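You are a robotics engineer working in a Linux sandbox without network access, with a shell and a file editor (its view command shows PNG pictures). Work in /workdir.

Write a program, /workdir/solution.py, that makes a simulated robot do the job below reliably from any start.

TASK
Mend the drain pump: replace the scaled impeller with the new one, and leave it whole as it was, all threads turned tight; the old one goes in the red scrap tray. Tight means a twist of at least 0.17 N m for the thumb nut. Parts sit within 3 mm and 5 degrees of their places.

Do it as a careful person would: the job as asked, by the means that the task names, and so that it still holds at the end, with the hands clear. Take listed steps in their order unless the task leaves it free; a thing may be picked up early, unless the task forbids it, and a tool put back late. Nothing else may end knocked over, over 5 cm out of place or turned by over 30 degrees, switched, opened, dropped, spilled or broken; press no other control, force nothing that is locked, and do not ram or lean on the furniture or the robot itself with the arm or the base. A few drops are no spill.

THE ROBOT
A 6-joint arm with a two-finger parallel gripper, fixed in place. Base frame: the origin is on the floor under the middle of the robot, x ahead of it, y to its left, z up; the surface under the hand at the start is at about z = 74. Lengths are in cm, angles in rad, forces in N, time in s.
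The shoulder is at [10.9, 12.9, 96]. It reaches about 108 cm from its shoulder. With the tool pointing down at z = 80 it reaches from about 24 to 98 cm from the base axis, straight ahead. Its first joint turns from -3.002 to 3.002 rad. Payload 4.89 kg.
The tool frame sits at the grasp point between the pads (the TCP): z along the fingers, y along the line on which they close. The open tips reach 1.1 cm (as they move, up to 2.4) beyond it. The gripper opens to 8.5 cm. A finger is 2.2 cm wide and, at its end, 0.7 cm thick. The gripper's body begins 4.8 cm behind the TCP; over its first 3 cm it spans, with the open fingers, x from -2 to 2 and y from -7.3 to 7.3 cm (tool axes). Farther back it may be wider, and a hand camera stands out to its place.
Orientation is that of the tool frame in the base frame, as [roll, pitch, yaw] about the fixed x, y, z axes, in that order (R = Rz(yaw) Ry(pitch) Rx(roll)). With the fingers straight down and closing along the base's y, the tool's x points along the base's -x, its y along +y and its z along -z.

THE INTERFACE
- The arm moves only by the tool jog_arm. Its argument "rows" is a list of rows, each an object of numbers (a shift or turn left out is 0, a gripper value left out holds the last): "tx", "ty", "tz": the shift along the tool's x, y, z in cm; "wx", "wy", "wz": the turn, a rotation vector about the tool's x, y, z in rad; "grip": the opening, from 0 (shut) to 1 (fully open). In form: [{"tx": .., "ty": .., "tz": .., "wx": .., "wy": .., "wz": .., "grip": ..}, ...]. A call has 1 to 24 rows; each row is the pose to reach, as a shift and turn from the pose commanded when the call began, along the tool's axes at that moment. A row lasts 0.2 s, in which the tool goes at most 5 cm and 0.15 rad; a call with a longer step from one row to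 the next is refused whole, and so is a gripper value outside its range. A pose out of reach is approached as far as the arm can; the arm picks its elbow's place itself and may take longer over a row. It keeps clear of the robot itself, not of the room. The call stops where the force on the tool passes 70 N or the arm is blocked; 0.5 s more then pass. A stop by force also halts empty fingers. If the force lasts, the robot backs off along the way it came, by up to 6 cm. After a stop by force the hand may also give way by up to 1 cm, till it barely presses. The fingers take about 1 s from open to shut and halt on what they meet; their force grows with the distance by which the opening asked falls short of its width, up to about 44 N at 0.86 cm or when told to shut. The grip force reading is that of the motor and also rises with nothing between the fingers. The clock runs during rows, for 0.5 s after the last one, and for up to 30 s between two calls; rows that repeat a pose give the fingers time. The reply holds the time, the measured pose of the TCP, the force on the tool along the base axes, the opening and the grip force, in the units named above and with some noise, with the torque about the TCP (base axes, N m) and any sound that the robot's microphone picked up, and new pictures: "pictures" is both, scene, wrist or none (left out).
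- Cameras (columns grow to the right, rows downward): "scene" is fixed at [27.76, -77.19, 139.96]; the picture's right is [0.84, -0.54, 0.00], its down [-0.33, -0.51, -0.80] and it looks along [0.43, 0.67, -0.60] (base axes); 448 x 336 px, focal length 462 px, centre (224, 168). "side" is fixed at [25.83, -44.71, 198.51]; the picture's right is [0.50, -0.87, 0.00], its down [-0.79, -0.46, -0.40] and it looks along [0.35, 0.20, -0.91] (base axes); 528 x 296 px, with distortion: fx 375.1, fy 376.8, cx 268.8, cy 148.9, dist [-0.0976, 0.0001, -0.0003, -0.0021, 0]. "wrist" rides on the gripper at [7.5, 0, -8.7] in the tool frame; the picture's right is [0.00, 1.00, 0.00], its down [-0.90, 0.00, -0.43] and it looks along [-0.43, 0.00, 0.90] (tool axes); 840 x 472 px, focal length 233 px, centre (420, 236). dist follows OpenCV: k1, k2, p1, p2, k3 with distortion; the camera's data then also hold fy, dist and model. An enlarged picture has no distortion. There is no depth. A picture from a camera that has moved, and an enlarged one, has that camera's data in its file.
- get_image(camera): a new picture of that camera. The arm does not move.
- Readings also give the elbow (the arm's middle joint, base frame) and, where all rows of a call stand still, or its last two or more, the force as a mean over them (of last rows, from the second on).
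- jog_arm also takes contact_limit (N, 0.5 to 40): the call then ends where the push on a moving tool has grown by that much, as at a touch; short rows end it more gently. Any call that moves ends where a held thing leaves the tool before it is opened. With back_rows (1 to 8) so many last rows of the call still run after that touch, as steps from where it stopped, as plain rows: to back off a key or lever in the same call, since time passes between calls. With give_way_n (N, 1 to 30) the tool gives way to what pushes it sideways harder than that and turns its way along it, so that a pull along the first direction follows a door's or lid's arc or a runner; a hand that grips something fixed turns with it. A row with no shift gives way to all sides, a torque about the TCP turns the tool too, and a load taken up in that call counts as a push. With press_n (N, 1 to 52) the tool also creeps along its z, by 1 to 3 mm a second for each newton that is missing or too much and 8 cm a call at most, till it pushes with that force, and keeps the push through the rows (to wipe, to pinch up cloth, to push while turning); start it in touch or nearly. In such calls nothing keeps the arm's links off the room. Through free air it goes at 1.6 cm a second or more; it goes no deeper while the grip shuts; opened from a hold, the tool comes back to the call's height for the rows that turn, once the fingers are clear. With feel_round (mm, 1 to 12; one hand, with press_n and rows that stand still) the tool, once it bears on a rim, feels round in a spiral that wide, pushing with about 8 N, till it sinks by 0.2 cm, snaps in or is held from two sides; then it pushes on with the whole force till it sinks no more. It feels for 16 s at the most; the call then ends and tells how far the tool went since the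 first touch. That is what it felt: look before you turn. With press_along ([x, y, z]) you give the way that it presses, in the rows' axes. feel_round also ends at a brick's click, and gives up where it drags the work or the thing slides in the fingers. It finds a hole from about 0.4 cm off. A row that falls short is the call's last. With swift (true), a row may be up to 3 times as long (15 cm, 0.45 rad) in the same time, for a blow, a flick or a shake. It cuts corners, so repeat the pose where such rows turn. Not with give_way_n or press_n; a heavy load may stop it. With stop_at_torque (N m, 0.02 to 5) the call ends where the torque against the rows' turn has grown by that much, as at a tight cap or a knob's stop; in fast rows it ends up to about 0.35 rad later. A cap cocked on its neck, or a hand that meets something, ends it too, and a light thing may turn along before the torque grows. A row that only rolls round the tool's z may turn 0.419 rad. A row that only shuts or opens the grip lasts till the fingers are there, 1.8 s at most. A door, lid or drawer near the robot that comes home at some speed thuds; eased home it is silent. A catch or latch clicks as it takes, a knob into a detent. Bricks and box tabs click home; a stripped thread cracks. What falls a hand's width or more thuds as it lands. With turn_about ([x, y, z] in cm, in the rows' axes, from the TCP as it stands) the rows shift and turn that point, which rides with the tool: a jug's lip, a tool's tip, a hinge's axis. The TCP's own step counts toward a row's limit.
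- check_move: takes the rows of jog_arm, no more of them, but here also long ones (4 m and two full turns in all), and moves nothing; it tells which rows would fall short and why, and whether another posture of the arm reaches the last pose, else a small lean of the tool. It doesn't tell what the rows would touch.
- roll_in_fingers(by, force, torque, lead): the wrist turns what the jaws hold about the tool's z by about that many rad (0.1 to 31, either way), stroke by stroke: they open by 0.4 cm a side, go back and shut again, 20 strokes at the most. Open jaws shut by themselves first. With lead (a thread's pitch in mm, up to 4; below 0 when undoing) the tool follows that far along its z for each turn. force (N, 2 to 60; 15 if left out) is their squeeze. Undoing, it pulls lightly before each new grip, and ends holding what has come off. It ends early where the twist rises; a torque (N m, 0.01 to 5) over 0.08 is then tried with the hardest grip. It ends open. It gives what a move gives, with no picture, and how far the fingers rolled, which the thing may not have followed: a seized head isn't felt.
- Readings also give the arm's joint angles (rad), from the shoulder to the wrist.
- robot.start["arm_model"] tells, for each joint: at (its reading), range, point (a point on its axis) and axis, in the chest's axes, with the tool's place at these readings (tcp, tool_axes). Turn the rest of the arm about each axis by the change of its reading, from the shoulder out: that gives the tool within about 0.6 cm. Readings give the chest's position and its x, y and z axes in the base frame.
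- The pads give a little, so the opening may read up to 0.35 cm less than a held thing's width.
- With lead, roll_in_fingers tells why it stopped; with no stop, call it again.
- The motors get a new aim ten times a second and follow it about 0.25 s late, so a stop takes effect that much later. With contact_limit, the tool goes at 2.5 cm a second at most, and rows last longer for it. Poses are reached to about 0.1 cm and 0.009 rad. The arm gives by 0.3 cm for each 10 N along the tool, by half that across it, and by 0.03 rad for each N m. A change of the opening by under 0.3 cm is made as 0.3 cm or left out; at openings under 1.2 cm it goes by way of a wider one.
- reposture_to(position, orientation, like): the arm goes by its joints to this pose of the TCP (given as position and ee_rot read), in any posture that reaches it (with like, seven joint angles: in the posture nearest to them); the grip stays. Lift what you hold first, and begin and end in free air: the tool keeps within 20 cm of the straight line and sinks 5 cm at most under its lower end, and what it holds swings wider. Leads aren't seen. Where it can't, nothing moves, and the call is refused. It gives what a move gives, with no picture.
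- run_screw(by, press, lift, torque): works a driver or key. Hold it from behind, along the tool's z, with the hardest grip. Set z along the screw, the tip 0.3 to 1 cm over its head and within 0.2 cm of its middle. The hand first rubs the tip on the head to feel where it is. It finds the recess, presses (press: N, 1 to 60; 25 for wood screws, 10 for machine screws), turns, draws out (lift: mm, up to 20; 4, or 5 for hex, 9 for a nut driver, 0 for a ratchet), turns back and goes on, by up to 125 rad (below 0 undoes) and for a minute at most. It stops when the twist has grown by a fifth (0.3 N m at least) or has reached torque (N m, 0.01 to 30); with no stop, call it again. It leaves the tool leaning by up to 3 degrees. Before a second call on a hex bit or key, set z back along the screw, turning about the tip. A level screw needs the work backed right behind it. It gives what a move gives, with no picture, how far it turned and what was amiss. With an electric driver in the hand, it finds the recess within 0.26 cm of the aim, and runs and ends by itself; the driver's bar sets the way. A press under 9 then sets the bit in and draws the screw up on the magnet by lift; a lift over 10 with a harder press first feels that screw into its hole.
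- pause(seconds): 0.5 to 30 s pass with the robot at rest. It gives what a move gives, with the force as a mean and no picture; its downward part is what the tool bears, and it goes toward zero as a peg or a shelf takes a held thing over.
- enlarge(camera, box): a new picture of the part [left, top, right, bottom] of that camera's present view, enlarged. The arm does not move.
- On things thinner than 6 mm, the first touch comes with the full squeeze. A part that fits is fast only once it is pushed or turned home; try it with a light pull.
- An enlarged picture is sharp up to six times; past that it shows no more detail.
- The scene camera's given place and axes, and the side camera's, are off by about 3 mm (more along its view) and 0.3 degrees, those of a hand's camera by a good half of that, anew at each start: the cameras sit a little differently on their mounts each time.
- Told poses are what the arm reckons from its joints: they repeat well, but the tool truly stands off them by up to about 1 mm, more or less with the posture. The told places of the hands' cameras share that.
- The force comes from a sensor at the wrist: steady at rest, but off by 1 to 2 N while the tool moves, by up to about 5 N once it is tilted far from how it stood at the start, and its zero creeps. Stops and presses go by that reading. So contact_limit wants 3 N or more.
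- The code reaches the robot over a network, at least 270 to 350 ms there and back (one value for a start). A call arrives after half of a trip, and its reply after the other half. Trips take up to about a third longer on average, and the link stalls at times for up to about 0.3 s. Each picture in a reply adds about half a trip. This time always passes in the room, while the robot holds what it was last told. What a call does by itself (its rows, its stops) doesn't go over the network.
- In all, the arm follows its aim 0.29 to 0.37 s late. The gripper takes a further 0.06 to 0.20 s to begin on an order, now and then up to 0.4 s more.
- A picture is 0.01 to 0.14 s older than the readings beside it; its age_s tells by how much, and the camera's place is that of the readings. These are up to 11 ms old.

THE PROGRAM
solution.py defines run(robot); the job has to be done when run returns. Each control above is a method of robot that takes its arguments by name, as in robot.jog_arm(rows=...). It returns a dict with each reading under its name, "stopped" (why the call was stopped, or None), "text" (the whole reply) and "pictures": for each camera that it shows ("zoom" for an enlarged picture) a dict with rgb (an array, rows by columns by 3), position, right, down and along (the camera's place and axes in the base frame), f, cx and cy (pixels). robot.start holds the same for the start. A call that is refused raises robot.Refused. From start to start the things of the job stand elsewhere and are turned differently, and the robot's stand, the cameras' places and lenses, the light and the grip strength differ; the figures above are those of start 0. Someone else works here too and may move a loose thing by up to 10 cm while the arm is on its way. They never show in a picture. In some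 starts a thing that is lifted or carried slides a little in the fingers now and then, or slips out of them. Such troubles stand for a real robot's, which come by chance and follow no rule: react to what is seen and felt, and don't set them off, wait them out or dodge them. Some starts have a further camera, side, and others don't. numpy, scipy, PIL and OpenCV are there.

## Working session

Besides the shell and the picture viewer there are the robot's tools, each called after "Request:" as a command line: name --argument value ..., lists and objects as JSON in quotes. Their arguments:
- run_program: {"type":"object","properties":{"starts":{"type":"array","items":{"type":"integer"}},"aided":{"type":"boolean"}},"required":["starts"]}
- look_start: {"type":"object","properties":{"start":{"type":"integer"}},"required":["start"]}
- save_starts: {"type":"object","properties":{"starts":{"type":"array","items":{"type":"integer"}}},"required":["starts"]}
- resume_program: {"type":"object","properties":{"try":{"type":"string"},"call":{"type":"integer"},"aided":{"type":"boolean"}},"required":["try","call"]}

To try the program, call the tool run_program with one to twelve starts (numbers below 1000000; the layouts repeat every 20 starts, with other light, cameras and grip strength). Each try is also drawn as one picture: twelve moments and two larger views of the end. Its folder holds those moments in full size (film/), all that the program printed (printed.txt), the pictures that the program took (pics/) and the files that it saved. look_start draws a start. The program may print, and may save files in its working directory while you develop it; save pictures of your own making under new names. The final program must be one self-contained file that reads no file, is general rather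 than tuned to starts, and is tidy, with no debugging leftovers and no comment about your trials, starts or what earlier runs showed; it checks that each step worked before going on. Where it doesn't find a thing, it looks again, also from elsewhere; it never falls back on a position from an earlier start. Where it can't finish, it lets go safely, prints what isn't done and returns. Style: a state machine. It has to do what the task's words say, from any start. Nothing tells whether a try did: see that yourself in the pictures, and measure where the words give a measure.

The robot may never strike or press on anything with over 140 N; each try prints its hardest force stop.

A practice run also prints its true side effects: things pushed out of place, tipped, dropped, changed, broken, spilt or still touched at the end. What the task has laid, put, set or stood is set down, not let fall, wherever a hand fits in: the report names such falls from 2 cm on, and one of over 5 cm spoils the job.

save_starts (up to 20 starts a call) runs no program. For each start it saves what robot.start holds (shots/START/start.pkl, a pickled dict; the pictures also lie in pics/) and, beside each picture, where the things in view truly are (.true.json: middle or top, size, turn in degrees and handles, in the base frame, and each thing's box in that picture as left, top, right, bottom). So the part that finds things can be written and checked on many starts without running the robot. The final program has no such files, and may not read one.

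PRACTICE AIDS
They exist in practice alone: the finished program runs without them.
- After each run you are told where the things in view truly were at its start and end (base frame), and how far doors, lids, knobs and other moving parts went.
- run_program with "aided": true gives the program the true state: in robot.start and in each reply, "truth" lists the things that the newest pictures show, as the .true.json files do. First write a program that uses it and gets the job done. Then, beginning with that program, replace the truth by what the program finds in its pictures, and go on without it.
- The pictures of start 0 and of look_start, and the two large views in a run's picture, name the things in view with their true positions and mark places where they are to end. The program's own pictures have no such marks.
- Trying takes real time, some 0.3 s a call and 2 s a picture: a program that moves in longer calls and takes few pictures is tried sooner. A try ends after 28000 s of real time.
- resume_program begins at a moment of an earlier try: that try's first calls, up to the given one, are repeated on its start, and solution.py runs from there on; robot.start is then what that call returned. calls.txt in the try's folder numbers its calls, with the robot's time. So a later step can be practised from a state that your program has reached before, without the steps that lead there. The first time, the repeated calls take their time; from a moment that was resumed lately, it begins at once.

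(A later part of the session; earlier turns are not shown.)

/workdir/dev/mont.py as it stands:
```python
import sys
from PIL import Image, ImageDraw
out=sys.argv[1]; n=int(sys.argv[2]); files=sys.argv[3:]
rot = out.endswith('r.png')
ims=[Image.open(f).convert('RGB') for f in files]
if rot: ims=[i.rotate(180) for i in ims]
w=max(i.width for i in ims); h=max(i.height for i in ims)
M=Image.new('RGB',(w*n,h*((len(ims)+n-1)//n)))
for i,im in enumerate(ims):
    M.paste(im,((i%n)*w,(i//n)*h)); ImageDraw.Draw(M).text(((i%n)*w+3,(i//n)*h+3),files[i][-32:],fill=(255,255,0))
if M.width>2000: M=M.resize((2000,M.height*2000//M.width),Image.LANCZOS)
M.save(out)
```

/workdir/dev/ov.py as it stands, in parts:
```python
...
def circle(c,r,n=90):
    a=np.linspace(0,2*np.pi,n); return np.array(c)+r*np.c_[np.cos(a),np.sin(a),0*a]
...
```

```bash
mkdir -p /workdir/src && cd /workdir && cat > src/a_head.py <<'E'
"""Replaces the drain pump's impeller.  Lengths are in cm, angles in rad, forces in N."""
import math

import cv2
import numpy as np
from scipy.optimize import least_squares
from scipy.spatial.transform import Rotation

UP = np.array([0.0, 0.0, 1.0])


# ---------------------------------------------------------------------------- geometry

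def wrap(angle, period=2 * math.pi):
    return (angle + period / 2) % period - period / 2


def turn(vector):
    return Rotation.from_rotvec(vector).as_matrix()


def frame(position=(0, 0, 0), axes=None):
    pose = np.eye(4)
    pose[:3, 3] = position
    if axes is not None:
        pose[:3, :3] = axes
    return pose


def upright(x, y, z, yaw=0.0):
    return frame((x, y, z), turn(UP * yaw))


def downward(x, y, z, yaw=0.0):
    """A tool pose with the fingers straight down; the camera is behind as seen along yaw."""
    return upright(x, y, z, yaw) @ np.diag([-1.0, 1.0, -1.0, 1.0])


def raised(pose, by):
    return frame(UP * by) @ pose


def apply(pose, points):
    return np.asarray(points, float) @ pose[:3, :3].T + pose[:3, 3]


def yaw_of(pose):
    """The heading of a thing or of the tool, taken from its level y axis."""
    return math.atan2(-pose[0, 1], pose[1, 1])


def gap(a, b):
    """The distance of two points as seen from above."""
    return math.hypot(a[0] - b[0], a[1] - b[1])


def angle_of(pose):
    return Rotation.from_matrix(pose[:3, :3]).as_rotvec()


def nudge(step):
    """The pose change for a shift and a rotation vector, given as six numbers."""
    return frame(step[:3], turn(step[3:]))


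inverse = np.linalg.inv
E
cat > src/b_hand.py <<'E'


# ---------------------------------------------------------------------------- the hand

class Hand:
    """Moves the arm to poses in the base frame, and keeps track of the pose commanded."""

    GIVE = np.array([0.015, 0.015, 0.03])   # cm for each N, along the tool's axes
    ROLL_LIMIT = 2.9
    FULL_OPENING = 8.5

    def __init__(self, robot):
        self.robot = robot
        self.reply = robot.start
        self.aim = self.pose
        self.zero = np.array(self.reply['contact_force'], float)
        chest = frame(self.reply['chest position'], np.array(self.reply['chest axes'], float).T)
        self.shoulder = apply(chest, self.reply['arm_model']['point'][0])

    @property
    def pose(self):
        return frame(self.reply['position'], Rotation.from_euler('xyz', self.reply['ee_rot']).as_matrix())

    @property
    def position(self):
        return np.array(self.reply['position'], float)

    @property
    def force(self):
        return np.array(self.reply.get('mean force') or self.reply['contact_force'], float) - self.zero

    @property
    def opening(self):
        return self.reply['opening']

    @property
    def wrist(self):
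        return self.reply['joint angles'][-1]

    def jog(self, steps, grips=None, **options):
        """One call: each step is a shift and a turn in the tool's axes. Tells why it was stopped."""
        rows = [dict(zip(('tx', 'ty', 'tz', 'wx', 'wy', 'wz'), map(float, step))) for step in steps]
        for row, width in zip(rows, grips or ()):
            if width is not None:
                row['grip'] = min(1.0, width / self.FULL_OPENING)
        self.reply = self.robot.jog_arm(rows=rows, **options)
        self.aim = self.aim @ nudge(np.asarray(steps[-1], float))
        if self.reply['stopped'] or 'press_n' in options or 'give_way_n' in options:
            self.resync()
        return self.reply['stopped']

    def resync(self):
        """Takes the pose commanded from the pose measured and from what presses on the tool."""
        pose = self.pose
        self.aim = pose @ frame(-self.GIVE * (self.force @ pose[:3, :3]))

    def follow(self, poses, width=None, **options):
        while poses:
            steps = []
            for pose in poses[:24]:
                step = inverse(self.aim) @ pose
                if steps and np.linalg.norm(angle_of(step)) > 2.9:
                    break
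                steps.append(np.r_[step[:3, 3], angle_of(step)])
            poses = poses[len(steps):]
            stopped = self.jog(steps, [width] * len(steps), **options)
            if stopped:
                return stopped
        return None

    def swing(self, goal):
        """The turn about the vertical toward goal, the way round that the wrist allows."""
        bearing = [math.atan2(*(pose[:3, 3] - self.shoulder)[1::-1]) for pose in (self.aim, goal)]
        short = wrap(yaw_of(goal) - yaw_of(self.aim))
        wrist = self.wrist + wrap(bearing[1] - bearing[0]) - short
        return short + 2 * math.pi * round(wrist / (2 * math.pi))

    def move(self, goal, stride=4.0, width=None, rest=0, **options):
        """Goes to goal in a straight line, by stride cm a row."""
        start, swing = self.aim, self.swing(goal)
        lean = angle_of(inverse(frame(axes=turn(UP * swing)) @ start) @ goal)
        shift = goal[:3, 3] - start[:3, 3]
        count = max(1, math.ceil(np.linalg.norm(shift) / stride),
                    math.ceil((abs(swing) + np.linalg.norm(lean)) / 0.14))
        poses = [frame(start[:3, 3] + s * shift, turn(UP * s * swing) @ start[:3, :3] @ turn(s * lean))
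                 for s in np.arange(1, count + 1) / count]
        return self.follow(poses + [goal] * rest, width, **options)

    def settle(self, goal, width=None, tolerance=0.03):
        """Goes to goal in free air, and trims the aim till the measured pose is there."""
        for _ in range(4):
            stopped = self.move(goal, width=width)
            if stopped:
                return stopped
            off = inverse(self.aim) @ self.pose
            self.aim = self.aim @ nudge(0.6 * np.r_[off[:3, 3], angle_of(off)])
            if gap(self.position, goal[:3, 3]) < tolerance and np.linalg.norm(angle_of(off)) < 0.005:
                break
        return None

    def roll(self, angle, width=None, advance=0.0, rate=0.41, **options):
        """Sets the opening, if one is given, then advances along the tool's z and rolls about it."""
        count = max(1, math.ceil(abs(angle) / rate))
        steps = [np.zeros(6)] if width is not None else []
        if advance:
            steps.append((0, 0, advance, 0, 0, 0))
        steps += [(0, 0, advance, 0, 0, angle * (i + 1) / count) for i in range(count)]
        return self.jog(steps, [width], **options)

    def grip(self, width):
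        return self.jog([np.zeros(6)], [width])

    def feel(self):
        """The force on the tool, as a mean at rest."""
        self.jog([np.zeros(6)] * 3)
        return self.force

    def tare(self):
        self.zero = self.zero + self.feel()
E
cat > dev/collect1.py <<'E'

def truth(r, name): return [t for t in r.get('truth', []) if t['name'] == name]
def run(robot):
    import json, time
    t0 = time.time()
    h = Hand(robot)
    r = robot.get_image(camera='scene')
    T = r['truth']
    nuts = [t['centre'] for t in T if t['name'] == 'thumb nut']
    ho = [t for t in T if t['name'] == 'pump housing'][0]
    c = np.mean(nuts, 0); yaw = math.radians(ho['yaw'] + 90)
    tray = [t for t in T if t['name'] == 'red scrap tray'][0]['centre']
    log = {}
    def zoom(P, half):
        cam = h.pose @ frame((7.5, 0, -8.7), np.array([[0, 1, 0], [-0.9026, 0, -0.4306], [-0.4306, 0, 0.9026]]).T)
        d = apply(inverse(cam), P); u, v = 420 + 233.3 * d[0] / d[2], 236 + 233.3 * d[1] / d[2]; k = half * 233.3 / d[2]
        return robot.enlarge(camera='wrist', box=[int(max(0, u - k)), int(max(0, v - k)), int(min(840, u + k)), int(min(472, v + k))])
    b = math.atan2(tray[1] - h.shoulder[1], tray[0] - h.shoulder[0])
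    print(h.move(raised(h.aim, 110 - h.position[2])))
    print(h.move(downward(tray[0], tray[1], 110, b)))
    r = robot.get_image(camera='wrist'); log['truth'] = r['truth']
    h.move(downward(c[0], c[1], 110, yaw))
    h.move(downward(c[0], c[1], 100, yaw)); robot.get_image(camera='wrist'); zoom([c[0], c[1], 85], 7.5)
    h.move(downward(c[0], c[1], 91, yaw)); zoom([c[0], c[1], 85], 6)
    for q in (-2.35, -0.78, 0.78, 2.35):
        h.roll(q - h.wrist); zoom([c[0], c[1], 85], 7.5)
    h.move(downward(c[0] - 12 * math.cos(yaw), c[1] - 12 * math.sin(yaw), 100, yaw)); r = robot.get_image(camera='wrist')
    imp = [t for t in T if t['name'] == 'new impeller']
    if imp:
        p = imp[0]['centre']
        h.move(downward(p[0] + 4 * math.cos(yaw), p[1] + 4 * math.sin(yaw), 93, yaw)); zoom([p[0], p[1], 75], 6)
        h.move(downward(p[0], p[1], 93, yaw))
        h.move(downward(p[0], p[1], 84, yaw), width=2.6); r = zoom([p[0], p[1], 75], 3.5)
        log['end'] = r['truth']
    log['scene'] = T
    json.dump(log, open('log.json', 'w'))
    print('clock', h.reply['clock'], 'real', time.time() - t0, t0)
E
cat src/a_head.py src/b_hand.py dev/collect1.py > solution.py
```

```text
(no output)
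```

Request:
run_program --starts '[1,2,3,5,7,9,11,13,15,17,19,6]' --aided true

```text
start 1: the program ran to its end; ended at 31 s after 25 calls; force stops 0; side effects: none; picture: runs/014_start1/film.png
truly, at the start (base frame, cm): new impeller middle [31.4, 42.0, 75.2], turned -160.0 degrees; pump housing middle [19.0, 51.1, 83.0], turned 0.0 degrees; thumb nut middle [13.8, 52.3, 82.8], turned 0.0 degrees; thumb nut middle [24.2, 52.3, 82.8], turned 0.0 degrees; scaled impeller middle [19.0, 52.3, 81.5], turned 0.0 degrees; scrap tray top [4.1, 50.9, 74.4], turned -99.0 degrees; red scrap tray middle [4.1, 50.9, 75.5], turned -99.0 degrees; drain pump leaflet middle [7.6, 71.7, 87.3], turned 4.0 degrees
truly, at the end (base frame, cm): new impeller middle [31.4, 42.0, 75.2], turned -160.0 degrees; pump housing middle [19.0, 51.1, 83.0], turned 0.0 degrees; thumb nut middle [13.8, 52.3, 82.8], turned 0.0 degrees; thumb nut middle [24.2, 52.3, 82.8], turned 0.0 degrees; scaled impeller middle [19.0, 52.3, 81.5], turned 0.0 degrees; scrap tray top [4.1, 50.9, 74.4], turned -99.0 degrees; rubber diaphragm middle [49.2, 46.3, 75.1], turned -180.0 degrees; rubber diaphragm middle [49.2, 50.9, 75.1], turned -180.0 degrees; rubber diaphragm middle [49.2, 55.5, 75.1], turned -180.0 degrees; steel plunger middle [55.8, 48.3, 76.1], turned -180.0 degrees; grey seal tray middle [52.2, 55.8, 74.7], turned 0.0 degrees; flow limiter middle [49.2, 60.8, 75.6], turned -180.0 degrees; steel plunger middle [55.8, 53.3, 76.1], turned -180.0 degrees; red scrap tray middle [4.1, 50.9, 75.5], turned -99.0 degrees; steel plunger middle [55.8, 58.3, 76.1], turned -180.0 degrees; brass hose union middle [49.2, 66.0, 77.2], turned -180.0 degrees
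None
None
clock 30.6 real 21.658501386642456 1798559833.3909261

start 2: the program ran to its end; ended at 33 s after 25 calls; force stops 0; side effects: none; picture: runs/014_start2/film.png
truly, at the start (base frame, cm): new impeller middle [32.5, 45.1, 75.2], turned -154.0 degrees; pump housing middle [19.0, 51.1, 83.0], turned 0.0 degrees; thumb nut middle [13.8, 52.3, 82.8], turned 0.0 degrees; thumb nut middle [24.2, 52.3, 82.8], turned 0.0 degrees; scaled impeller middle [19.0, 52.3, 81.5], turned 0.0 degrees; scrap tray top [2.0, 53.3, 74.4], turned 0.0 degrees; red scrap tray middle [2.0, 53.3, 75.5], turned 0.0 degrees; drain pump leaflet middle [5.6, 75.7, 87.3], turned -10.0 degrees
truly, at the end (base frame, cm): new impeller middle [32.5, 45.1, 75.2], turned -154.0 degrees; pump housing middle [19.0, 51.1, 83.0], turned 0.0 degrees; thumb nut middle [13.8, 52.3, 82.8], turned 0.0 degrees; thumb nut middle [24.2, 52.3, 82.8], turned 0.0 degrees; scaled impeller middle [19.0, 52.3, 81.5], turned 0.0 degrees; scrap tray top [2.0, 53.3, 74.4], turned 0.0 degrees; rubber diaphragm middle [49.2, 46.3, 75.1], turned -180.0 degrees; rubber diaphragm middle [49.2, 50.9, 75.1], turned -180.0 degrees; rubber diaphragm middle [49.2, 55.5, 75.1], turned -180.0 degrees; flow limiter middle [49.2, 60.8, 75.6], turned -180.0 degrees; grey seal tray middle [52.2, 55.8, 74.7], turned 0.0 degrees; steel plunger middle [55.8, 48.3, 76.1], turned -180.0 degrees; steel plunger middle [55.8, 53.3, 76.1], turned -180.0 degrees; brass hose union middle [49.2, 66.0, 77.2], turned -180.0 degrees; steel plunger middle [55.8, 58.3, 76.1], turned -180.0 degrees; mesh strainer middle [55.8, 65.3, 75.4], turned -180.0 degrees
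None
None
clock 32.4 real 23.971477508544922 1798559845.8465898

start 3: the program ran to its end; ended at 32 s after 26 calls; force stops 0; side effects: none; picture: runs/014_start3/film.png
truly, at the start (base frame, cm): new impeller middle [53.5, -48.4, 75.2], turned 169.0 degrees; pump housing middle [56.1, -29.0, 83.0], turned -90.0 degrees; thumb nut middle [57.3, -23.8, 82.8], turned -90.0 degrees; thumb nut middle [57.3, -34.2, 82.8], turned -90.0 degrees; scaled impeller middle [57.3, -29.0, 81.5], turned -90.0 degrees; scrap tray top [55.9, -14.3, 74.4], turned 112.0 degrees; red scrap tray middle [55.9, -14.3, 75.5], turned 112.0 degrees; drain pump leaflet middle [78.0, -17.3, 87.3], turned -93.0 degrees
truly, at the end (base frame, cm): new impeller middle [53.5, -48.4, 75.2], turned 169.0 degrees; pump housing middle [56.1, -29.0, 83.0], turned -90.0 degrees; thumb nut middle [57.3, -23.8, 82.8], turned -90.0 degrees; thumb nut middle [57.3, -34.2, 82.8], turned -90.0 degrees; scaled impeller middle [57.3, -29.0, 81.5], turned -90.0 degrees; scrap tray top [55.9, -14.3, 74.4], turned 112.0 degrees; rubber diaphragm middle [51.3, -59.2, 75.1], turned 90.0 degrees; rubber diaphragm middle [55.9, -59.2, 75.1], turned 90.0 degrees; rubber diaphragm middle [60.5, -59.2, 75.1], turned 90.0 degrees; grey seal tray middle [60.8, -62.2, 74.7], turned -90.0 degrees; flow limiter middle [65.8, -59.2, 75.6], turned 90.0 degrees; steel plunger middle [53.3, -65.8, 76.1], turned 90.0 degrees; steel plunger middle [58.3, -65.8, 76.1], turned 90.0 degrees; steel plunger middle [63.3, -65.8, 76.1], turned 90.0 degrees; brass hose union middle [71.0, -59.2, 77.2], turned 90.0 degrees; mesh strainer middle [70.3, -65.8, 75.4], turned 90.0 degrees
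None
None
clock 31.4 real 21.916897296905518 1798559858.9802077

start 5: the program ran to its end; ended at 34 s after 26 calls; force stops 0; side effects: none; picture: runs/014_start5/film.png
truly, at the start (base frame, cm): new impeller middle [57.9, -49.0, 75.2], turned -163.0 degrees; pump housing middle [66.1, -39.0, 83.0], turned -90.0 degrees; thumb nut middle [67.3, -33.8, 82.8], turned -90.0 degrees; thumb nut middle [67.3, -44.2, 82.8], turned -90.0 degrees; scrap tray top [62.6, -25.2, 74.4], turned 177.0 degrees; red scrap tray middle [62.6, -25.2, 75.5], turned 177.0 degrees
truly, at the end (base frame, cm): new impeller middle [57.9, -49.0, 75.2], turned -163.0 degrees; pump housing middle [66.1, -39.0, 83.0], turned -90.0 degrees; thumb nut middle [67.3, -33.8, 82.8], turned -90.0 degrees; thumb nut middle [67.3, -44.2, 82.8], turned -90.0 degrees; scrap tray top [62.6, -25.2, 74.4], turned 177.0 degrees; rubber diaphragm middle [61.3, -69.2, 75.1], turned 90.0 degrees; rubber diaphragm middle [65.9, -69.2, 75.1], turned 90.0 degrees; rubber diaphragm middle [70.5, -69.2, 75.1], turned 90.0 degrees; red scrap tray middle [62.6, -25.2, 75.5], turned 177.0 degrees; flow limiter middle [75.8, -69.2, 75.6], turned 90.0 degrees; grey seal tray middle [70.8, -72.2, 74.7], turned -90.0 degrees; steel plunger middle [63.3, -75.8, 76.1], turned 90.0 degrees; steel plunger middle [68.3, -75.8, 76.1], turned 90.0 degrees; brass hose union middle [81.0, -69.2, 77.2], turned 90.0 degrees; steel plunger middle [73.3, -75.8, 76.1], turned 90.0 degrees; mesh strainer middle [80.3, -75.8, 75.4], turned 90.0 degrees
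None
None
clock 33.4 real 24.229437589645386 1798559845.797696

start 7: the program crashed; ended at 0 s after 1 calls; force stops 0; side effects: none; picture: runs/014_start7/film.png
truly, at the start (base frame, cm): new impeller middle [53.3, -40.7, 75.2], turned -148.0 degrees; pump housing middle [46.0, -61.1, 83.0], turned -180.0 degrees; thumb nut middle [51.2, -62.3, 82.8], turned -180.0 degrees; thumb nut middle [40.8, -62.3, 82.8], turned -180.0 degrees; scrap tray top [63.0, -63.3, 74.4], turned 180.0 degrees; steel plunger middle [9.2, -58.3, 76.1], turned 0.0 degrees; steel plunger middle [9.2, -63.3, 76.1], turned 0.0 degrees; steel plunger middle [9.2, -68.3, 76.1], turned 0.0 degrees; clamp bar middle [-10.0, -77.1, 75.6], turned 180.0 degrees; bar rest middle [-10.0, -77.1, 74.7], turned 180.0 degrees; grey seal tray middle [12.8, -65.8, 74.7], turned 180.0 degrees; rubber diaphragm middle [15.8, -56.3, 75.1], turned 0.0 degrees; rubber diaphragm middle [15.8, -60.9, 75.1], turned 0.0 degrees; mesh strainer middle [9.2, -75.3, 75.4], turned 0.0 degrees; rubber diaphragm middle [15.8, -65.5, 75.1], turned 0.0 degrees; flow limiter middle [15.8, -70.8, 75.6], turned 0.0 degrees
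truly, at the end (base frame, cm): new impeller middle [53.3, -40.7, 75.2], turned -148.0 degrees; pump housing middle [46.0, -61.1, 83.0], turned -180.0 degrees; thumb nut middle [51.2, -62.3, 82.8], turned -180.0 degrees; thumb nut middle [40.8, -62.3, 82.8], turned -180.0 degrees; scrap tray top [63.0, -63.3, 74.4], turned 180.0 degrees; steel plunger middle [9.2, -58.3, 76.1], turned 0.0 degrees; steel plunger middle [9.2, -63.3, 76.1], turned 0.0 degrees; steel plunger middle [9.2, -68.3, 76.1], turned 0.0 degrees; clamp bar middle [-10.0, -77.1, 75.6], turned 180.0 degrees; bar rest middle [-10.0, -77.1, 74.7], turned 180.0 degrees; grey seal tray middle [12.8, -65.8, 74.7], turned 180.0 degrees; rubber diaphragm middle [15.8, -56.3, 75.1], turned 0.0 degrees; rubber diaphragm middle [15.8, -60.9, 75.1], turned 0.0 degrees; mesh strainer middle [9.2, -75.3, 75.4], turned 0.0 degrees; rubber diaphragm middle [15.8, -65.5, 75.1], turned 0.0 degrees; flow limiter middle [15.8, -70.8, 75.6], turned 0.0 degrees
Traceback (most recent call last):
  File "solution.py", line 197, in run
    tray = [t for t in T if t['name'] == 'red scrap tray'][0]['centre']
           ~~~~~~~~~~~~~~~~~~~~~~~~~~~~~~~~~~~~~~~~~~~~~~~^^^
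IndexError: list index out of range

start 9: the program crashed; ended at 1 s after 1 calls; force stops 0; side effects: none; picture: runs/014_start9/film.png
truly, at the start (base frame, cm): new impeller middle [56.0, 26.8, 75.2], turned -157.0 degrees; pump housing middle [56.1, 41.0, 83.0], turned -90.0 degrees; thumb nut middle [57.3, 46.2, 82.8], turned -90.0 degrees; thumb nut middle [57.3, 35.8, 82.8], turned -90.0 degrees; scaled impeller middle [57.3, 41.0, 81.5], turned -90.0 degrees; scrap tray top [54.9, 55.6, 74.4], turned -127.0 degrees
truly, at the end (base frame, cm): new impeller middle [56.0, 26.8, 75.2], turned -157.0 degrees; pump housing middle [56.1, 41.0, 83.0], turned -90.0 degrees; thumb nut middle [57.3, 46.2, 82.8], turned -90.0 degrees; thumb nut middle [57.3, 35.8, 82.8], turned -90.0 degrees; scaled impeller middle [57.3, 41.0, 81.5], turned -90.0 degrees; scrap tray top [54.9, 55.6, 74.4], turned -127.0 degrees
Traceback (most recent call last):
  File "solution.py", line 197, in run
    tray = [t for t in T if t['name'] == 'red scrap tray'][0]['centre']
           ~~~~~~~~~~~~~~~~~~~~~~~~~~~~~~~~~~~~~~~~~~~~~~~^^^
IndexError: list index out of range

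start 11: the program ran to its end; ended at 33 s after 26 calls; force stops 0; side effects: none; picture: runs/014_start11/film.png
truly, at the start (base frame, cm): new impeller middle [80.3, 23.5, 75.2], turned 9.0 degrees; pump housing middle [74.3, 12.1, 83.0], turned -45.0 degrees; thumb nut middle [71.5, 16.6, 82.8], turned -45.0 degrees; thumb nut middle [78.8, 9.3, 82.8], turned -45.0 degrees; scaled impeller middle [75.2, 12.9, 81.5], turned -45.0 degrees; scrap tray top [63.9, 25.7, 74.4], turned -45.0 degrees; red scrap tray middle [63.9, 25.7, 75.5], turned -45.0 degrees
truly, at the end (base frame, cm): new impeller middle [80.3, 23.5, 75.2], turned 9.0 degrees; pump housing middle [74.3, 12.1, 83.0], turned -45.0 degrees; thumb nut middle [71.5, 16.6, 82.8], turned -45.0 degrees; thumb nut middle [78.8, 9.3, 82.8], turned -45.0 degrees; scaled impeller middle [75.2, 12.9, 81.5], turned -45.0 degrees; scrap tray top [63.9, 25.7, 74.4], turned -45.0 degrees; drain pump leaflet middle [86.3, 39.0, 87.3], turned -46.0 degrees; red scrap tray middle [63.9, 25.7, 75.5], turned -45.0 degrees; brass hose union middle [106.2, 1.3, 77.2], turned 135.0 degrees; flow limiter middle [102.5, -2.4, 75.6], turned 135.0 degrees; rubber diaphragm middle [98.8, -6.2, 75.1], turned 135.0 degrees; rubber diaphragm middle [95.5, -9.4, 75.1], turned 135.0 degrees; grey seal tray middle [101.1, -8.1, 74.7], turned -45.0 degrees; rubber diaphragm middle [92.3, -12.7, 75.1], turned 135.0 degrees; mesh strainer middle [110.4, -3.9, 75.4], turned 135.0 degrees; steel plunger middle [105.4, -8.8, 76.1], turned 135.0 degrees
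None
None
clock 32.8 real 22.119710206985474 1798559833.256572

start 13: the program crashed; ended at 1 s after 1 calls; force stops 0; side effects: none; picture: runs/014_start13/film.png
truly, at the start (base frame, cm): new impeller middle [61.8, 25.9, 75.2], turned 164.0 degrees; pump housing middle [56.1, 41.0, 83.0], turned -90.0 degrees; thumb nut middle [57.3, 46.2, 82.8], turned -90.0 degrees; thumb nut middle [57.3, 35.8, 82.8], turned -90.0 degrees; scaled impeller middle [57.3, 41.0, 81.5], turned -90.0 degrees; scrap tray top [58.3, 58.0, 74.4], turned -90.0 degrees
truly, at the end (base frame, cm): new impeller middle [61.8, 25.9, 75.2], turned 164.0 degrees; pump housing middle [56.1, 41.0, 83.0], turned -90.0 degrees; thumb nut middle [57.3, 46.2, 82.8], turned -90.0 degrees; thumb nut middle [57.3, 35.8, 82.8], turned -90.0 degrees; scaled impeller middle [57.3, 41.0, 81.5], turned -90.0 degrees; scrap tray top [58.3, 58.0, 74.4], turned -90.0 degrees
Traceback (most recent call last):
  File "solution.py", line 197, in run
    tray = [t for t in T if t['name'] == 'red scrap tray'][0]['centre']
           ~~~~~~~~~~~~~~~~~~~~~~~~~~~~~~~~~~~~~~~~~~~~~~~^^^
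IndexError: list index out of range

start 15: the program crashed; ended at 1 s after 1 calls; force stops 0; side effects: none; picture: runs/014_start15/film.png
truly, at the start (base frame, cm): new impeller middle [72.1, 32.3, 75.2], turned -62.0 degrees; pump housing middle [56.1, 51.0, 83.0], turned -90.0 degrees; thumb nut middle [57.3, 56.2, 82.8], turned -90.0 degrees; thumb nut middle [57.3, 45.8, 82.8], turned -90.0 degrees; scaled impeller middle [57.3, 51.0, 81.5], turned -90.0 degrees; scrap tray top [53.5, 65.0, 74.4], turned 26.0 degrees; steel plunger middle [53.3, 14.2, 76.1], turned 90.0 degrees; steel plunger middle [58.3, 14.2, 76.1], turned 90.0 degrees; rubber diaphragm middle [51.3, 20.8, 75.1], turned 90.0 degrees; rubber diaphragm middle [55.9, 20.8, 75.1], turned 90.0 degrees; steel plunger middle [63.3, 14.2, 76.1], turned 90.0 degrees; rubber diaphragm middle [60.5, 20.8, 75.1], turned 90.0 degrees; grey seal tray middle [60.8, 17.8, 74.7], turned -90.0 degrees; flow limiter middle [65.8, 20.8, 75.6], turned 90.0 degrees; brass hose union middle [71.0, 20.8, 77.2], turned 90.0 degrees; mesh strainer middle [70.3, 14.2, 75.4], turned 90.0 degrees
truly, at the end (base frame, cm): new impeller middle [72.1, 32.3, 75.2], turned -62.0 degrees; pump housing middle [56.1, 51.0, 83.0], turned -90.0 degrees; thumb nut middle [57.3, 56.2, 82.8], turned -90.0 degrees; thumb nut middle [57.3, 45.8, 82.8], turned -90.0 degrees; scaled impeller middle [57.3, 51.0, 81.5], turned -90.0 degrees; scrap tray top [53.5, 65.0, 74.4], turned 26.0 degrees; steel plunger middle [53.3, 14.2, 76.1], turned 90.0 degrees; steel plunger middle [58.3, 14.2, 76.1], turned 90.0 degrees; rubber diaphragm middle [51.3, 20.8, 75.1], turned 90.0 degrees; rubber diaphragm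 middle [55.9, 20.8, 75.1], turned 90.0 degrees; steel plunger middle [63.3, 14.2, 76.1], turned 90.0 degrees; rubber diaphragm middle [60.5, 20.8, 75.1], turned 90.0 degrees; grey seal tray middle [60.8, 17.8, 74.7], turned -90.0 degrees; flow limiter middle [65.8, 20.8, 75.6], turned 90.0 degrees; brass hose union middle [71.0, 20.8, 77.2], turned 90.0 degrees; mesh strainer middle [70.3, 14.2, 75.4], turned 90.0 degrees
Traceback (most recent call last):
  File "solution.py", line 197, in run
    tray = [t for t in T if t['name'] == 'red scrap tray'][0]['centre']
           ~~~~~~~~~~~~~~~~~~~~~~~~~~~~~~~~~~~~~~~~~~~~~~~^^^
IndexError: list index out of range

start 17: the program crashed; ended at 1 s after 1 calls; force stops 0; side effects: none; picture: runs/014_start17/film.png
truly, at the start (base frame, cm): new impeller middle [44.1, -27.1, 75.2], turned -94.0 degrees; pump housing middle [56.1, -29.0, 83.0], turned -90.0 degrees; thumb nut middle [57.3, -23.8, 82.8], turned -90.0 degrees; thumb nut middle [57.3, -34.2, 82.8], turned -90.0 degrees; scrap tray top [58.3, -12.0, 74.4], turned -90.0 degrees; rubber diaphragm middle [51.3, -59.2, 75.1], turned 90.0 degrees; rubber diaphragm middle [55.9, -59.2, 75.1], turned 90.0 degrees; rubber diaphragm middle [60.5, -59.2, 75.1], turned 90.0 degrees; steel plunger middle [53.3, -65.8, 76.1], turned 90.0 degrees; flow limiter middle [65.8, -59.2, 75.6], turned 90.0 degrees; steel plunger middle [58.3, -65.8, 76.1], turned 90.0 degrees; grey seal tray middle [60.8, -62.2, 74.7], turned -90.0 degrees; steel plunger middle [63.3, -65.8, 76.1], turned 90.0 degrees; brass hose union middle [71.0, -59.2, 77.2], turned 90.0 degrees; drain pump leaflet middle [79.7, -26.0, 87.3], turned -75.0 degrees; red scrap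 tray middle [58.3, -12.0, 75.5], turned -90.0 degrees
truly, at the end (base frame, cm): new impeller middle [44.1, -27.1, 75.2], turned -94.0 degrees; pump housing middle [56.1, -29.0, 83.0], turned -90.0 degrees; thumb nut middle [57.3, -23.8, 82.8], turned -90.0 degrees; thumb nut middle [57.3, -34.2, 82.8], turned -90.0 degrees; scrap tray top [58.3, -12.0, 74.4], turned -90.0 degrees; rubber diaphragm middle [51.3, -59.2, 75.1], turned 90.0 degrees; rubber diaphragm middle [55.9, -59.2, 75.1], turned 90.0 degrees; rubber diaphragm middle [60.5, -59.2, 75.1], turned 90.0 degrees; steel plunger middle [53.3, -65.8, 76.1], turned 90.0 degrees; flow limiter middle [65.8, -59.2, 75.6], turned 90.0 degrees; steel plunger middle [58.3, -65.8, 76.1], turned 90.0 degrees; grey seal tray middle [60.8, -62.2, 74.7], turned -90.0 degrees; steel plunger middle [63.3, -65.8, 76.1], turned 90.0 degrees; brass hose union middle [71.0, -59.2, 77.2], turned 90.0 degrees; drain pump leaflet middle [79.7, -26.0, 87.3], turned -75.0 degrees; red scrap tray middle [58.3, -12.0, 75.5], turned -90.0 degrees
Traceback (most recent call last):
  File "solution.py", line 197, in run
    tray = [t for t in T if t['name'] == 'red scrap tray'][0]['centre']
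           ~~~~~~~~~~~~~~~~~~~~~~~~~~~~~~~~~~~~~~~~~~~~~~~^^^
IndexError: list index out of range

start 19: the program crashed; ended at 1 s after 1 calls; force stops 0; side effects: none; picture: runs/014_start19/film.png
truly, at the start (base frame, cm): new impeller middle [32.1, 83.3, 75.2], turned -42.0 degrees; pump housing middle [17.8, 75.7, 83.0], turned -45.0 degrees; thumb nut middle [14.9, 80.3, 82.8], turned -45.0 degrees; thumb nut middle [22.3, 72.9, 82.8], turned -45.0 degrees; scaled impeller middle [18.6, 76.6, 81.5], turned -45.0 degrees; scrap tray top [9.3, 86.8, 74.4], turned 24.0 degrees
truly, at the end (base frame, cm): new impeller middle [32.1, 83.3, 75.2], turned -42.0 degrees; pump housing middle [17.8, 75.7, 83.0], turned -45.0 degrees; thumb nut middle [14.9, 80.3, 82.8], turned -45.0 degrees; thumb nut middle [22.3, 72.9, 82.8], turned -45.0 degrees; scaled impeller middle [18.6, 76.6, 81.5], turned -45.0 degrees; scrap tray top [9.3, 86.8, 74.4], turned 24.0 degrees
Traceback (most recent call last):
  File "solution.py", line 197, in run
    tray = [t for t in T if t['name'] == 'red scrap tray'][0]['centre']
           ~~~~~~~~~~~~~~~~~~~~~~~~~~~~~~~~~~~~~~~~~~~~~~~^^^
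IndexError: list index out of range

start 6: the program ran to its end; ended at 31 s after 26 calls; force stops 0; side effects: none; picture: runs/014_start6/film.png
truly, at the start (base frame, cm): new impeller middle [39.0, -27.9, 75.2], turned 159.0 degrees; pump housing middle [56.1, -19.0, 83.0], turned -90.0 degrees; thumb nut middle [57.3, -13.8, 82.8], turned -90.0 degrees; thumb nut middle [57.3, -24.2, 82.8], turned -90.0 degrees; scaled impeller middle [57.3, -19.0, 81.5], turned -90.0 degrees; scrap tray top [53.5, -5.9, 74.4], turned 9.0 degrees; red scrap tray middle [53.5, -5.9, 75.5], turned 9.0 degrees; drain pump leaflet middle [84.2, -19.8, 87.3], turned -84.0 degrees
truly, at the end (base frame, cm): new impeller middle [39.0, -27.9, 75.2], turned 159.0 degrees; pump housing middle [56.1, -19.0, 83.0], turned -90.0 degrees; thumb nut middle [57.3, -13.8, 82.8], turned -90.0 degrees; thumb nut middle [57.3, -24.2, 82.8], turned -90.0 degrees; scaled impeller middle [57.3, -19.0, 81.5], turned -90.0 degrees; scrap tray top [53.5, -5.9, 74.4], turned 9.0 degrees; rubber diaphragm middle [51.3, -49.2, 75.1], turned 90.0 degrees; red scrap tray middle [53.5, -5.9, 75.5], turned 9.0 degrees; rubber diaphragm middle [55.9, -49.2, 75.1], turned 90.0 degrees; rubber diaphragm middle [60.5, -49.2, 75.1], turned 90.0 degrees; steel plunger middle [53.3, -55.8, 76.1], turned 90.0 degrees; grey seal tray middle [60.8, -52.2, 74.7], turned -90.0 degrees; steel plunger middle [58.3, -55.8, 76.1], turned 90.0 degrees; flow limiter middle [65.8, -49.2, 75.6], turned 90.0 degrees; brass hose union middle [71.0, -49.2, 77.2], turned 90.0 degrees; mesh strainer middle [70.3, -55.8, 75.4], turned 90.0 degrees
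None
None
clock 29.9 real 22.591158390045166 1798559845.565628
```

```bash
cd /workdir; ls runs
```

```text
002_start0
003_start0
004_start0
005_start0
006_start0
007_start0
008_start0
009_start0
010_start0
011_start0
012_start0
013_start0
014_start1
014_start11
014_start13
014_start15
014_start17
014_start19
014_start2
014_start3
014_start5
014_start6
014_start7
014_start9
```

```bash
cd /workdir && ls runs/014_start1/pics | grep png | tr '\n' ' '; ls runs/014_start1; for s in 1 2 3 5 11 6; do f=$(ls runs/014_start$s/pics/*.png | grep -v scene | grep -v '000_'); echo $f | tr ' ' '\n' | sed -n '1p;4p;6p;9p;11p'; done > /tmp/l.txt; python3 dev/mont.py pics/m_a.png 5 $(cat /tmp/l.txt)
```

```text
000_scene.png 000_side.png 000_wrist.png 001_scene.png 004_wrist.png 008_wrist.png 009_zoom.png 011_zoom.png 014_zoom.png 016_zoom.png 018_zoom.png 021_zoom.png 024_wrist.png 026_zoom.png 030_zoom.png calls.txt
film
film.png
log.json
pics
printed.txt
solution.py
```

View /workdir/pics/m_a.png

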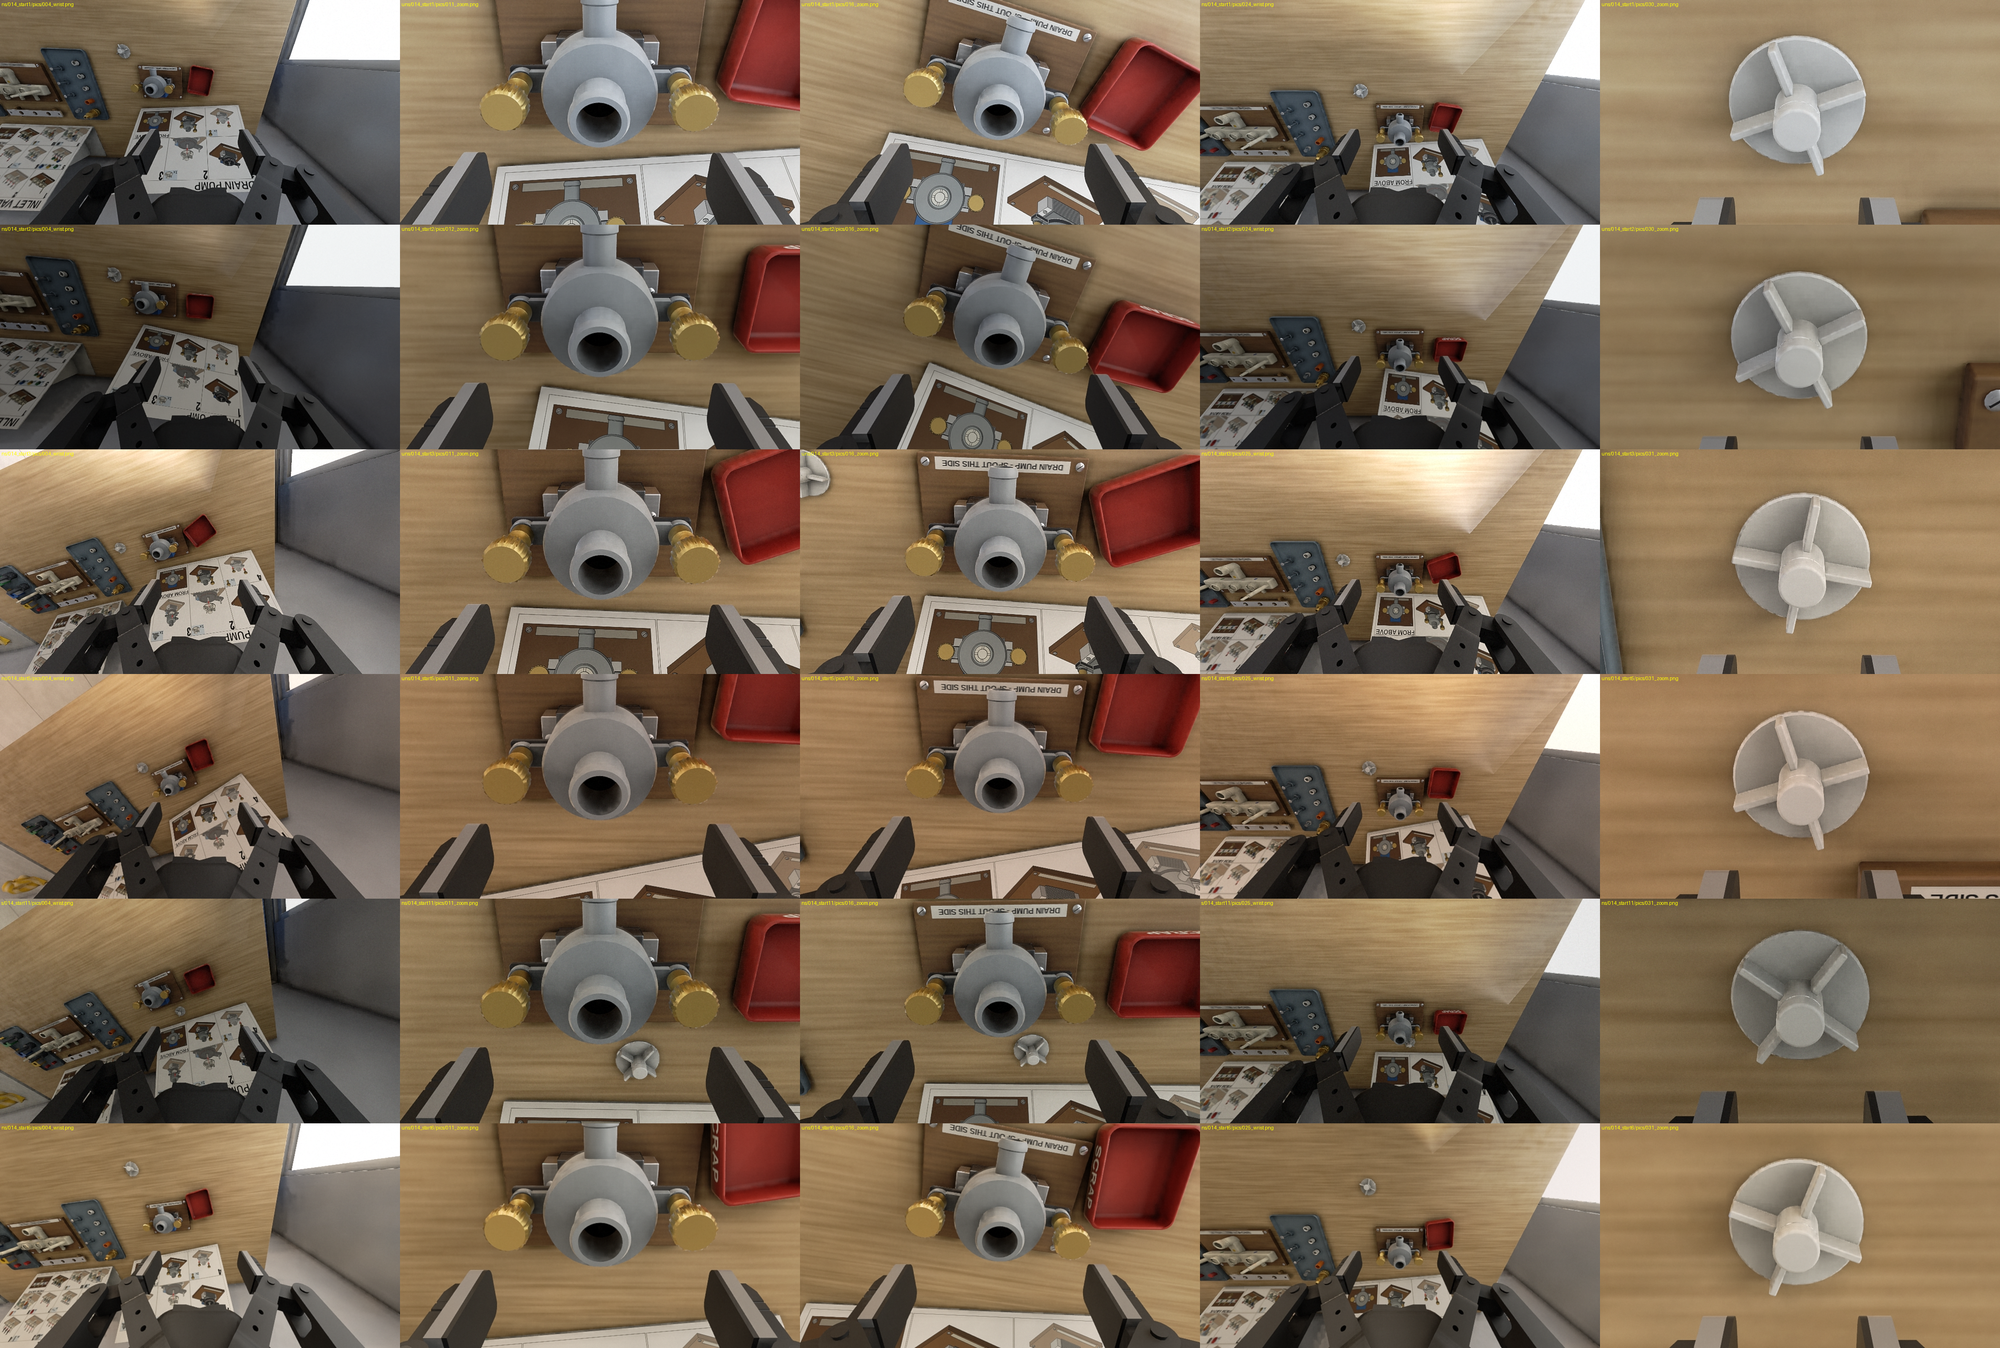

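```bash
cd /workdir && cat > src/c_eye.py <<'E'


# ---------------------------------------------------------------------------- pictures

class Picture:
    """A picture with its camera; mount corrects the camera's told pose."""

    def __init__(self, data, mount=np.eye(4)):
        self.rgb = np.asarray(data['rgb'], np.float32)
        axes = np.array([data['right'], data['down'], data['along']], float).T
        self.told = frame(data['position'], Rotation.from_matrix(axes).as_matrix())
        self.pose = self.told @ mount
        self.focal, self.centre = data['f'], np.array([data['cx'], data['cy']], float)
        self.size = np.array(self.rgb.shape[1::-1])

    @property
    def eye(self):
        return self.pose[:3, 3]

    def project(self, points):
        local = (np.asarray(points, float) - self.eye) @ self.pose[:3, :3]
        return self.centre - 0.5 + self.focal * local[..., :2] / np.maximum(local[..., 2:], 1e-3)

    def at_height(self, pixel, z):
        ray = self.pose[:3, :3] @ np.r_[(np.asarray(pixel) + 0.5 - self.centre) / self.focal, 1.0]
        return self.eye + ray * (z - self.eye[2]) / min(ray[2], -1e-3)

    def shows(self, pixels, margin=2):
        return np.all((pixels >= margin) & (pixels < self.size - 1 - margin), axis=-1)

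    def tones(self, blur):
        """Brightness and two opposed colours, on a log scale so that the exposure drops out."""
        red, green, blue = np.log(cv2.GaussianBlur(self.rgb, (0, 0), blur) + 20).transpose(2, 0, 1)
        return np.dstack([(red + green + blue) / 3, red - green, (red + green) / 2 - blue])


def sample(image, pixels):
    pixels = pixels.astype(np.float32)
    return cv2.remap(image, pixels[..., 0], pixels[..., 1], cv2.INTER_LINEAR, borderMode=cv2.BORDER_REPLICATE)


class Shape:
    """A thing as its sharp edges and as the solids that may hide them, in its own frame.

    rings are (x, y, z, radius); lines are pairs of points; drums are upright cylinders
    (x, y, radius, bottom, top), whose outlines count as edges too; blocks are pairs of corners.
    """

    def __init__(self, rings=(), lines=(), drums=(), blocks=()):
        self.rings, self.lines, self.drums, self.blocks = list(rings), list(lines), list(drums), list(blocks)

    def moved(self, shift):
        x, y, z = shift
        return Shape([np.add(ring, (x, y, z, 0)) for ring in self.rings],
                     [np.add(line, shift) for line in self.lines],
                     [np.add(drum, (x, y, 0, z, z)) for drum in self.drums],
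                     [np.add(block, shift) for block in self.blocks])

    def __add__(self, other):
        return Shape(self.rings + other.rings, self.lines + other.lines,
                     self.drums + other.drums, self.blocks + other.blocks)

    def hides(self, points, eye):
        """Which points lie behind one of the solids as seen from eye."""
        rays = (eye - points) / np.linalg.norm(eye - points, axis=1, keepdims=True)
        path = points[:, None] + rays[:, None] * np.arange(0.1, 9, 0.1)[:, None]
        hidden = np.zeros(len(points), bool)
        for x, y, radius, bottom, top in self.drums:
            hidden |= ((np.hypot(path[..., 0] - x, path[..., 1] - y) < radius - 0.02)
                       & (path[..., 2] > bottom + 0.01) & (path[..., 2] < top - 0.01)).any(1)
        for low, high in self.blocks:
            hidden |= ((path > np.add(low, 0.01)) & (path < np.subtract(high, 0.01))).all(2).any(1)
        return hidden

    def edges(self, eye, spacing=0.12):
        """Points on the edges that eye sees, and the edges' directions there."""
        points, directions, lines = [], [], list(self.lines)
        for x, y, z, radius in self.rings:
            angles = np.linspace(0, 2 * math.pi, max(16, round(6.3 * math.sqrt(radius) / spacing)), endpoint=False)
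            out = np.c_[np.cos(angles), np.sin(angles), 0 * angles]
            points.append((x, y, z) + radius * out)
            directions.append(np.cross(UP, out))
        for x, y, radius, bottom, top in self.drums:
            distance = gap(eye, (x, y))
            if distance > 1.2 * radius and top - bottom > 0.5:
                for side in (-1, 1):
                    angle = math.atan2(eye[1] - y, eye[0] - x) + side * math.acos(radius / distance)
                    rim = (x + radius * math.cos(angle), y + radius * math.sin(angle))
                    lines.append(((*rim, bottom), (*rim, top)))
        for start, end in np.array(lines, float).reshape(-1, 2, 3):
            along, view = end - start, (start - eye) / np.linalg.norm(start - eye)
            count = round(np.linalg.norm(np.cross(along, view)) / spacing)
            points.append(start + along * ((np.arange(count) + 0.5) / max(count, 1))[:, None])
            directions.append(np.tile(along / np.linalg.norm(along), (count, 1)))
        points, directions = np.vstack(points), np.vstack(directions)
        seen = ~self.hides(points, eye)
        return points[seen], directions[seen]
E
cat > dev/lib.py <<'E'
import json, glob, os, sys
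exec(''.join(open(f).read() for f in sorted(glob.glob('/workdir/src/*.py'))))
def load(path, mount=np.eye(4)):
    path = path.replace('.png', '').replace('.json', '')
    d = json.load(open(path + '.json')); d['rgb'] = cv2.cvtColor(cv2.imread(path + '.png'), cv2.COLOR_BGR2RGB)
    return Picture(d, mount)
def overlay(pic, items, s=2, crop=None, gain=1.0):
    im = cv2.resize(np.clip(pic.rgb * gain, 0, 255).astype(np.uint8), None, fx=s, fy=s, interpolation=cv2.INTER_CUBIC)
    cols = [(255, 0, 0), (0, 255, 0), (0, 255, 255), (255, 0, 255)]; allp = []
    for i, (shape, pose) in enumerate(items):
        P, T = shape.edges(apply(inverse(pose), pic.eye))
        uv = (pic.project(apply(pose, P)) + 0.5) * s - 0.5; allp.append(uv)
        for p in uv: cv2.circle(im, (int(p[0] * 16), int(p[1] * 16)), 16, cols[i % 4], -1, cv2.LINE_AA, 4)
    if crop is not None:
        a = np.vstack(allp); lo = np.maximum(a.min(0) - crop, 0).astype(int); hi = (a.max(0) + crop).astype(int)
        im = im[lo[1]:hi[1], lo[0]:hi[0]]
    return im
def sheet(ims, out, n=3, w=640):
    ims = [cv2.resize(i, (w, max(1, int(i.shape[0] * w / i.shape[1]))), interpolation=cv2.INTER_AREA) for i in ims]
    rows = []
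    for k in range(0, len(ims), n):
        r = ims[k:k + n]; h = max(i.shape[0] for i in r)
        r = [np.pad(i, ((0, h - i.shape[0]), (0, 0), (0, 0))) for i in r] + [np.zeros((h, w, 3), np.uint8)] * (n - len(r))
        rows.append(np.hstack(r))
    cv2.imwrite(out, cv2.cvtColor(np.vstack(rows), cv2.COLOR_RGB2BGR))
E
cat > dev/collect2.py <<'E'

def run(robot):
    h = Hand(robot)
    def zoom(P, half):
        cam = h.pose @ frame((7.5, 0, -8.7), np.array([[0, 1, 0], [-0.9026, 0, -0.4306], [-0.4306, 0, 0.9026]]).T)
        d = apply(inverse(cam), P); u, v = 420 + 233.3 * d[0] / d[2], 236 + 233.3 * d[1] / d[2]; k = half * 233.3 / d[2]
        return robot.enlarge(camera='wrist', box=[int(max(0, u - k)), int(max(0, v - k)), int(min(840, u + k)), int(min(472, v + k))])
    r = robot.get_image(camera='wrist'); print([(t['name'], t['centre'], t['yaw']) for t in r['truth']])
    h.move(raised(h.aim, 8))
    T = robot.get_image(camera='scene')['truth']
    nut = [t['centre'] for t in T if t['name'] == 'thumb nut']; ho = [t['centre'] for t in T if t['name'] == 'pump housing'][0]
    print(nut, ho)
    lean = lambda x, y, z, yaw, a: downward(x, y, z, yaw) @ frame(axes=turn([0, a, 0]))
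    n = min(nut, key=lambda p: p[1])
    h.move(downward(n[0], n[1], 90, 0), width=8.5)
    h.move(downward(n[0], n[1], 83, 0)); zoom([n[0], n[1], 76.5], 3)
    h.move(downward(n[0] - 6, n[1], 80, 0)); zoom([n[0], n[1], 76.5], 3)
    h.move(downward(n[0] - 4, n[1] - 14, 80, 0)); zoom([n[0], n[1], 76.5], 3)
    h.move(downward(n[0] - 4, n[1] - 14, 90, 0))
    h.move(downward(ho[0] + 1.2, ho[1], 86, 0)); zoom([ho[0], ho[1], 77], 6)
    h.move(downward(ho[0] + 8.7, ho[1], 90, 0)); zoom([ho[0], ho[1], 77], 6)
    h.move(downward(ho[0] + 1.2, ho[1], 90, 0))
    h.move(downward(ho[0] + 1.2, ho[1], 86, -1.57)); zoom([ho[0], ho[1], 77], 6)
    h.move(downward(ho[0] - 7, ho[1], 86, 0)); zoom([ho[0], ho[1], 77], 6)
E
cat src/a_head.py src/b_hand.py dev/collect2.py > solution.py; sed -n '108,118p' runs/007_start0/calls.txt | cut -c1-150
```

```text
108 413.6 s jog_arm
109 414.8 s jog_arm
110 416.0 s jog_arm
111 417.2 s jog_arm
112 418.4 s jog_arm
113 419.7 s jog_arm
114 420.9 s jog_arm
115 421.3 s enlarge
116 421.8 s enlarge
117 422.3 s enlarge
```

```bash
cd /workdir && grep -n -v jog_arm runs/007_start0/calls.txt | tail -22 | tr '\n' ';'; wc -l runs/007_start0/calls.txt runs/008_start0/calls.txt; grep -v jog_arm runs/008_start0/calls.txt | tail -8 | tr '\n' ';'; python3 -c "
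import json
for f in ['115_zoom','117_zoom']: print(json.load(open('runs/007_start0/pics/'+f+'.json')))"
```

```text
3:3 5.8 s enlarge;4:4 29.9 s roll_in_fingers;5:5 30.3 s enlarge;6:6 97.0 s roll_in_fingers;8:8 171.7 s roll_in_fingers;9:9 172.1 s enlarge;10:10 220.5 s roll_in_fingers;11:11 220.8 s enlarge;65:65 346.1 s enlarge;73:73 363.7 s enlarge;75:75 366.2 s enlarge;95:95 396.6 s enlarge;97:97 399.9 s enlarge;99:99 402.0 s enlarge;100:100 402.6 s enlarge;102:102 405.5 s enlarge;115:115 421.3 s enlarge;116:116 421.8 s enlarge;117:117 422.3 s enlarge; 117 runs/007_start0/calls.txt
 212 runs/008_start0/calls.txt
 329 total
120 430.8 s enlarge;123 434.7 s enlarge;125 436.6 s enlarge;189 516.2 s enlarge;191 519.1 s enlarge;196 526.0 s enlarge;211 543.8 s enlarge;212 544.4 s enlarge;{'position': [42.44, -28.99, 100.64], 'right': [0.0022, 1.0, -0.0018], 'down': [0.9014, -0.0012, 0.433], 'along': [0.433, -0.0025, -0.9014], 'f': 729.2, 'cx': 421.6, 'cy': 340.7, 'age_s': 0.043}
{'position': [67.23, -29.02, 96.69], 'right': [0.002, 1.0, -0.0014], 'down': [0.9014, -0.0013, 0.433], 'along': [0.433, -0.0022, -0.9014], 'f': 719.6, 'cx': 424.6, 'cy': 580.0, 'age_s': 0.038}
```

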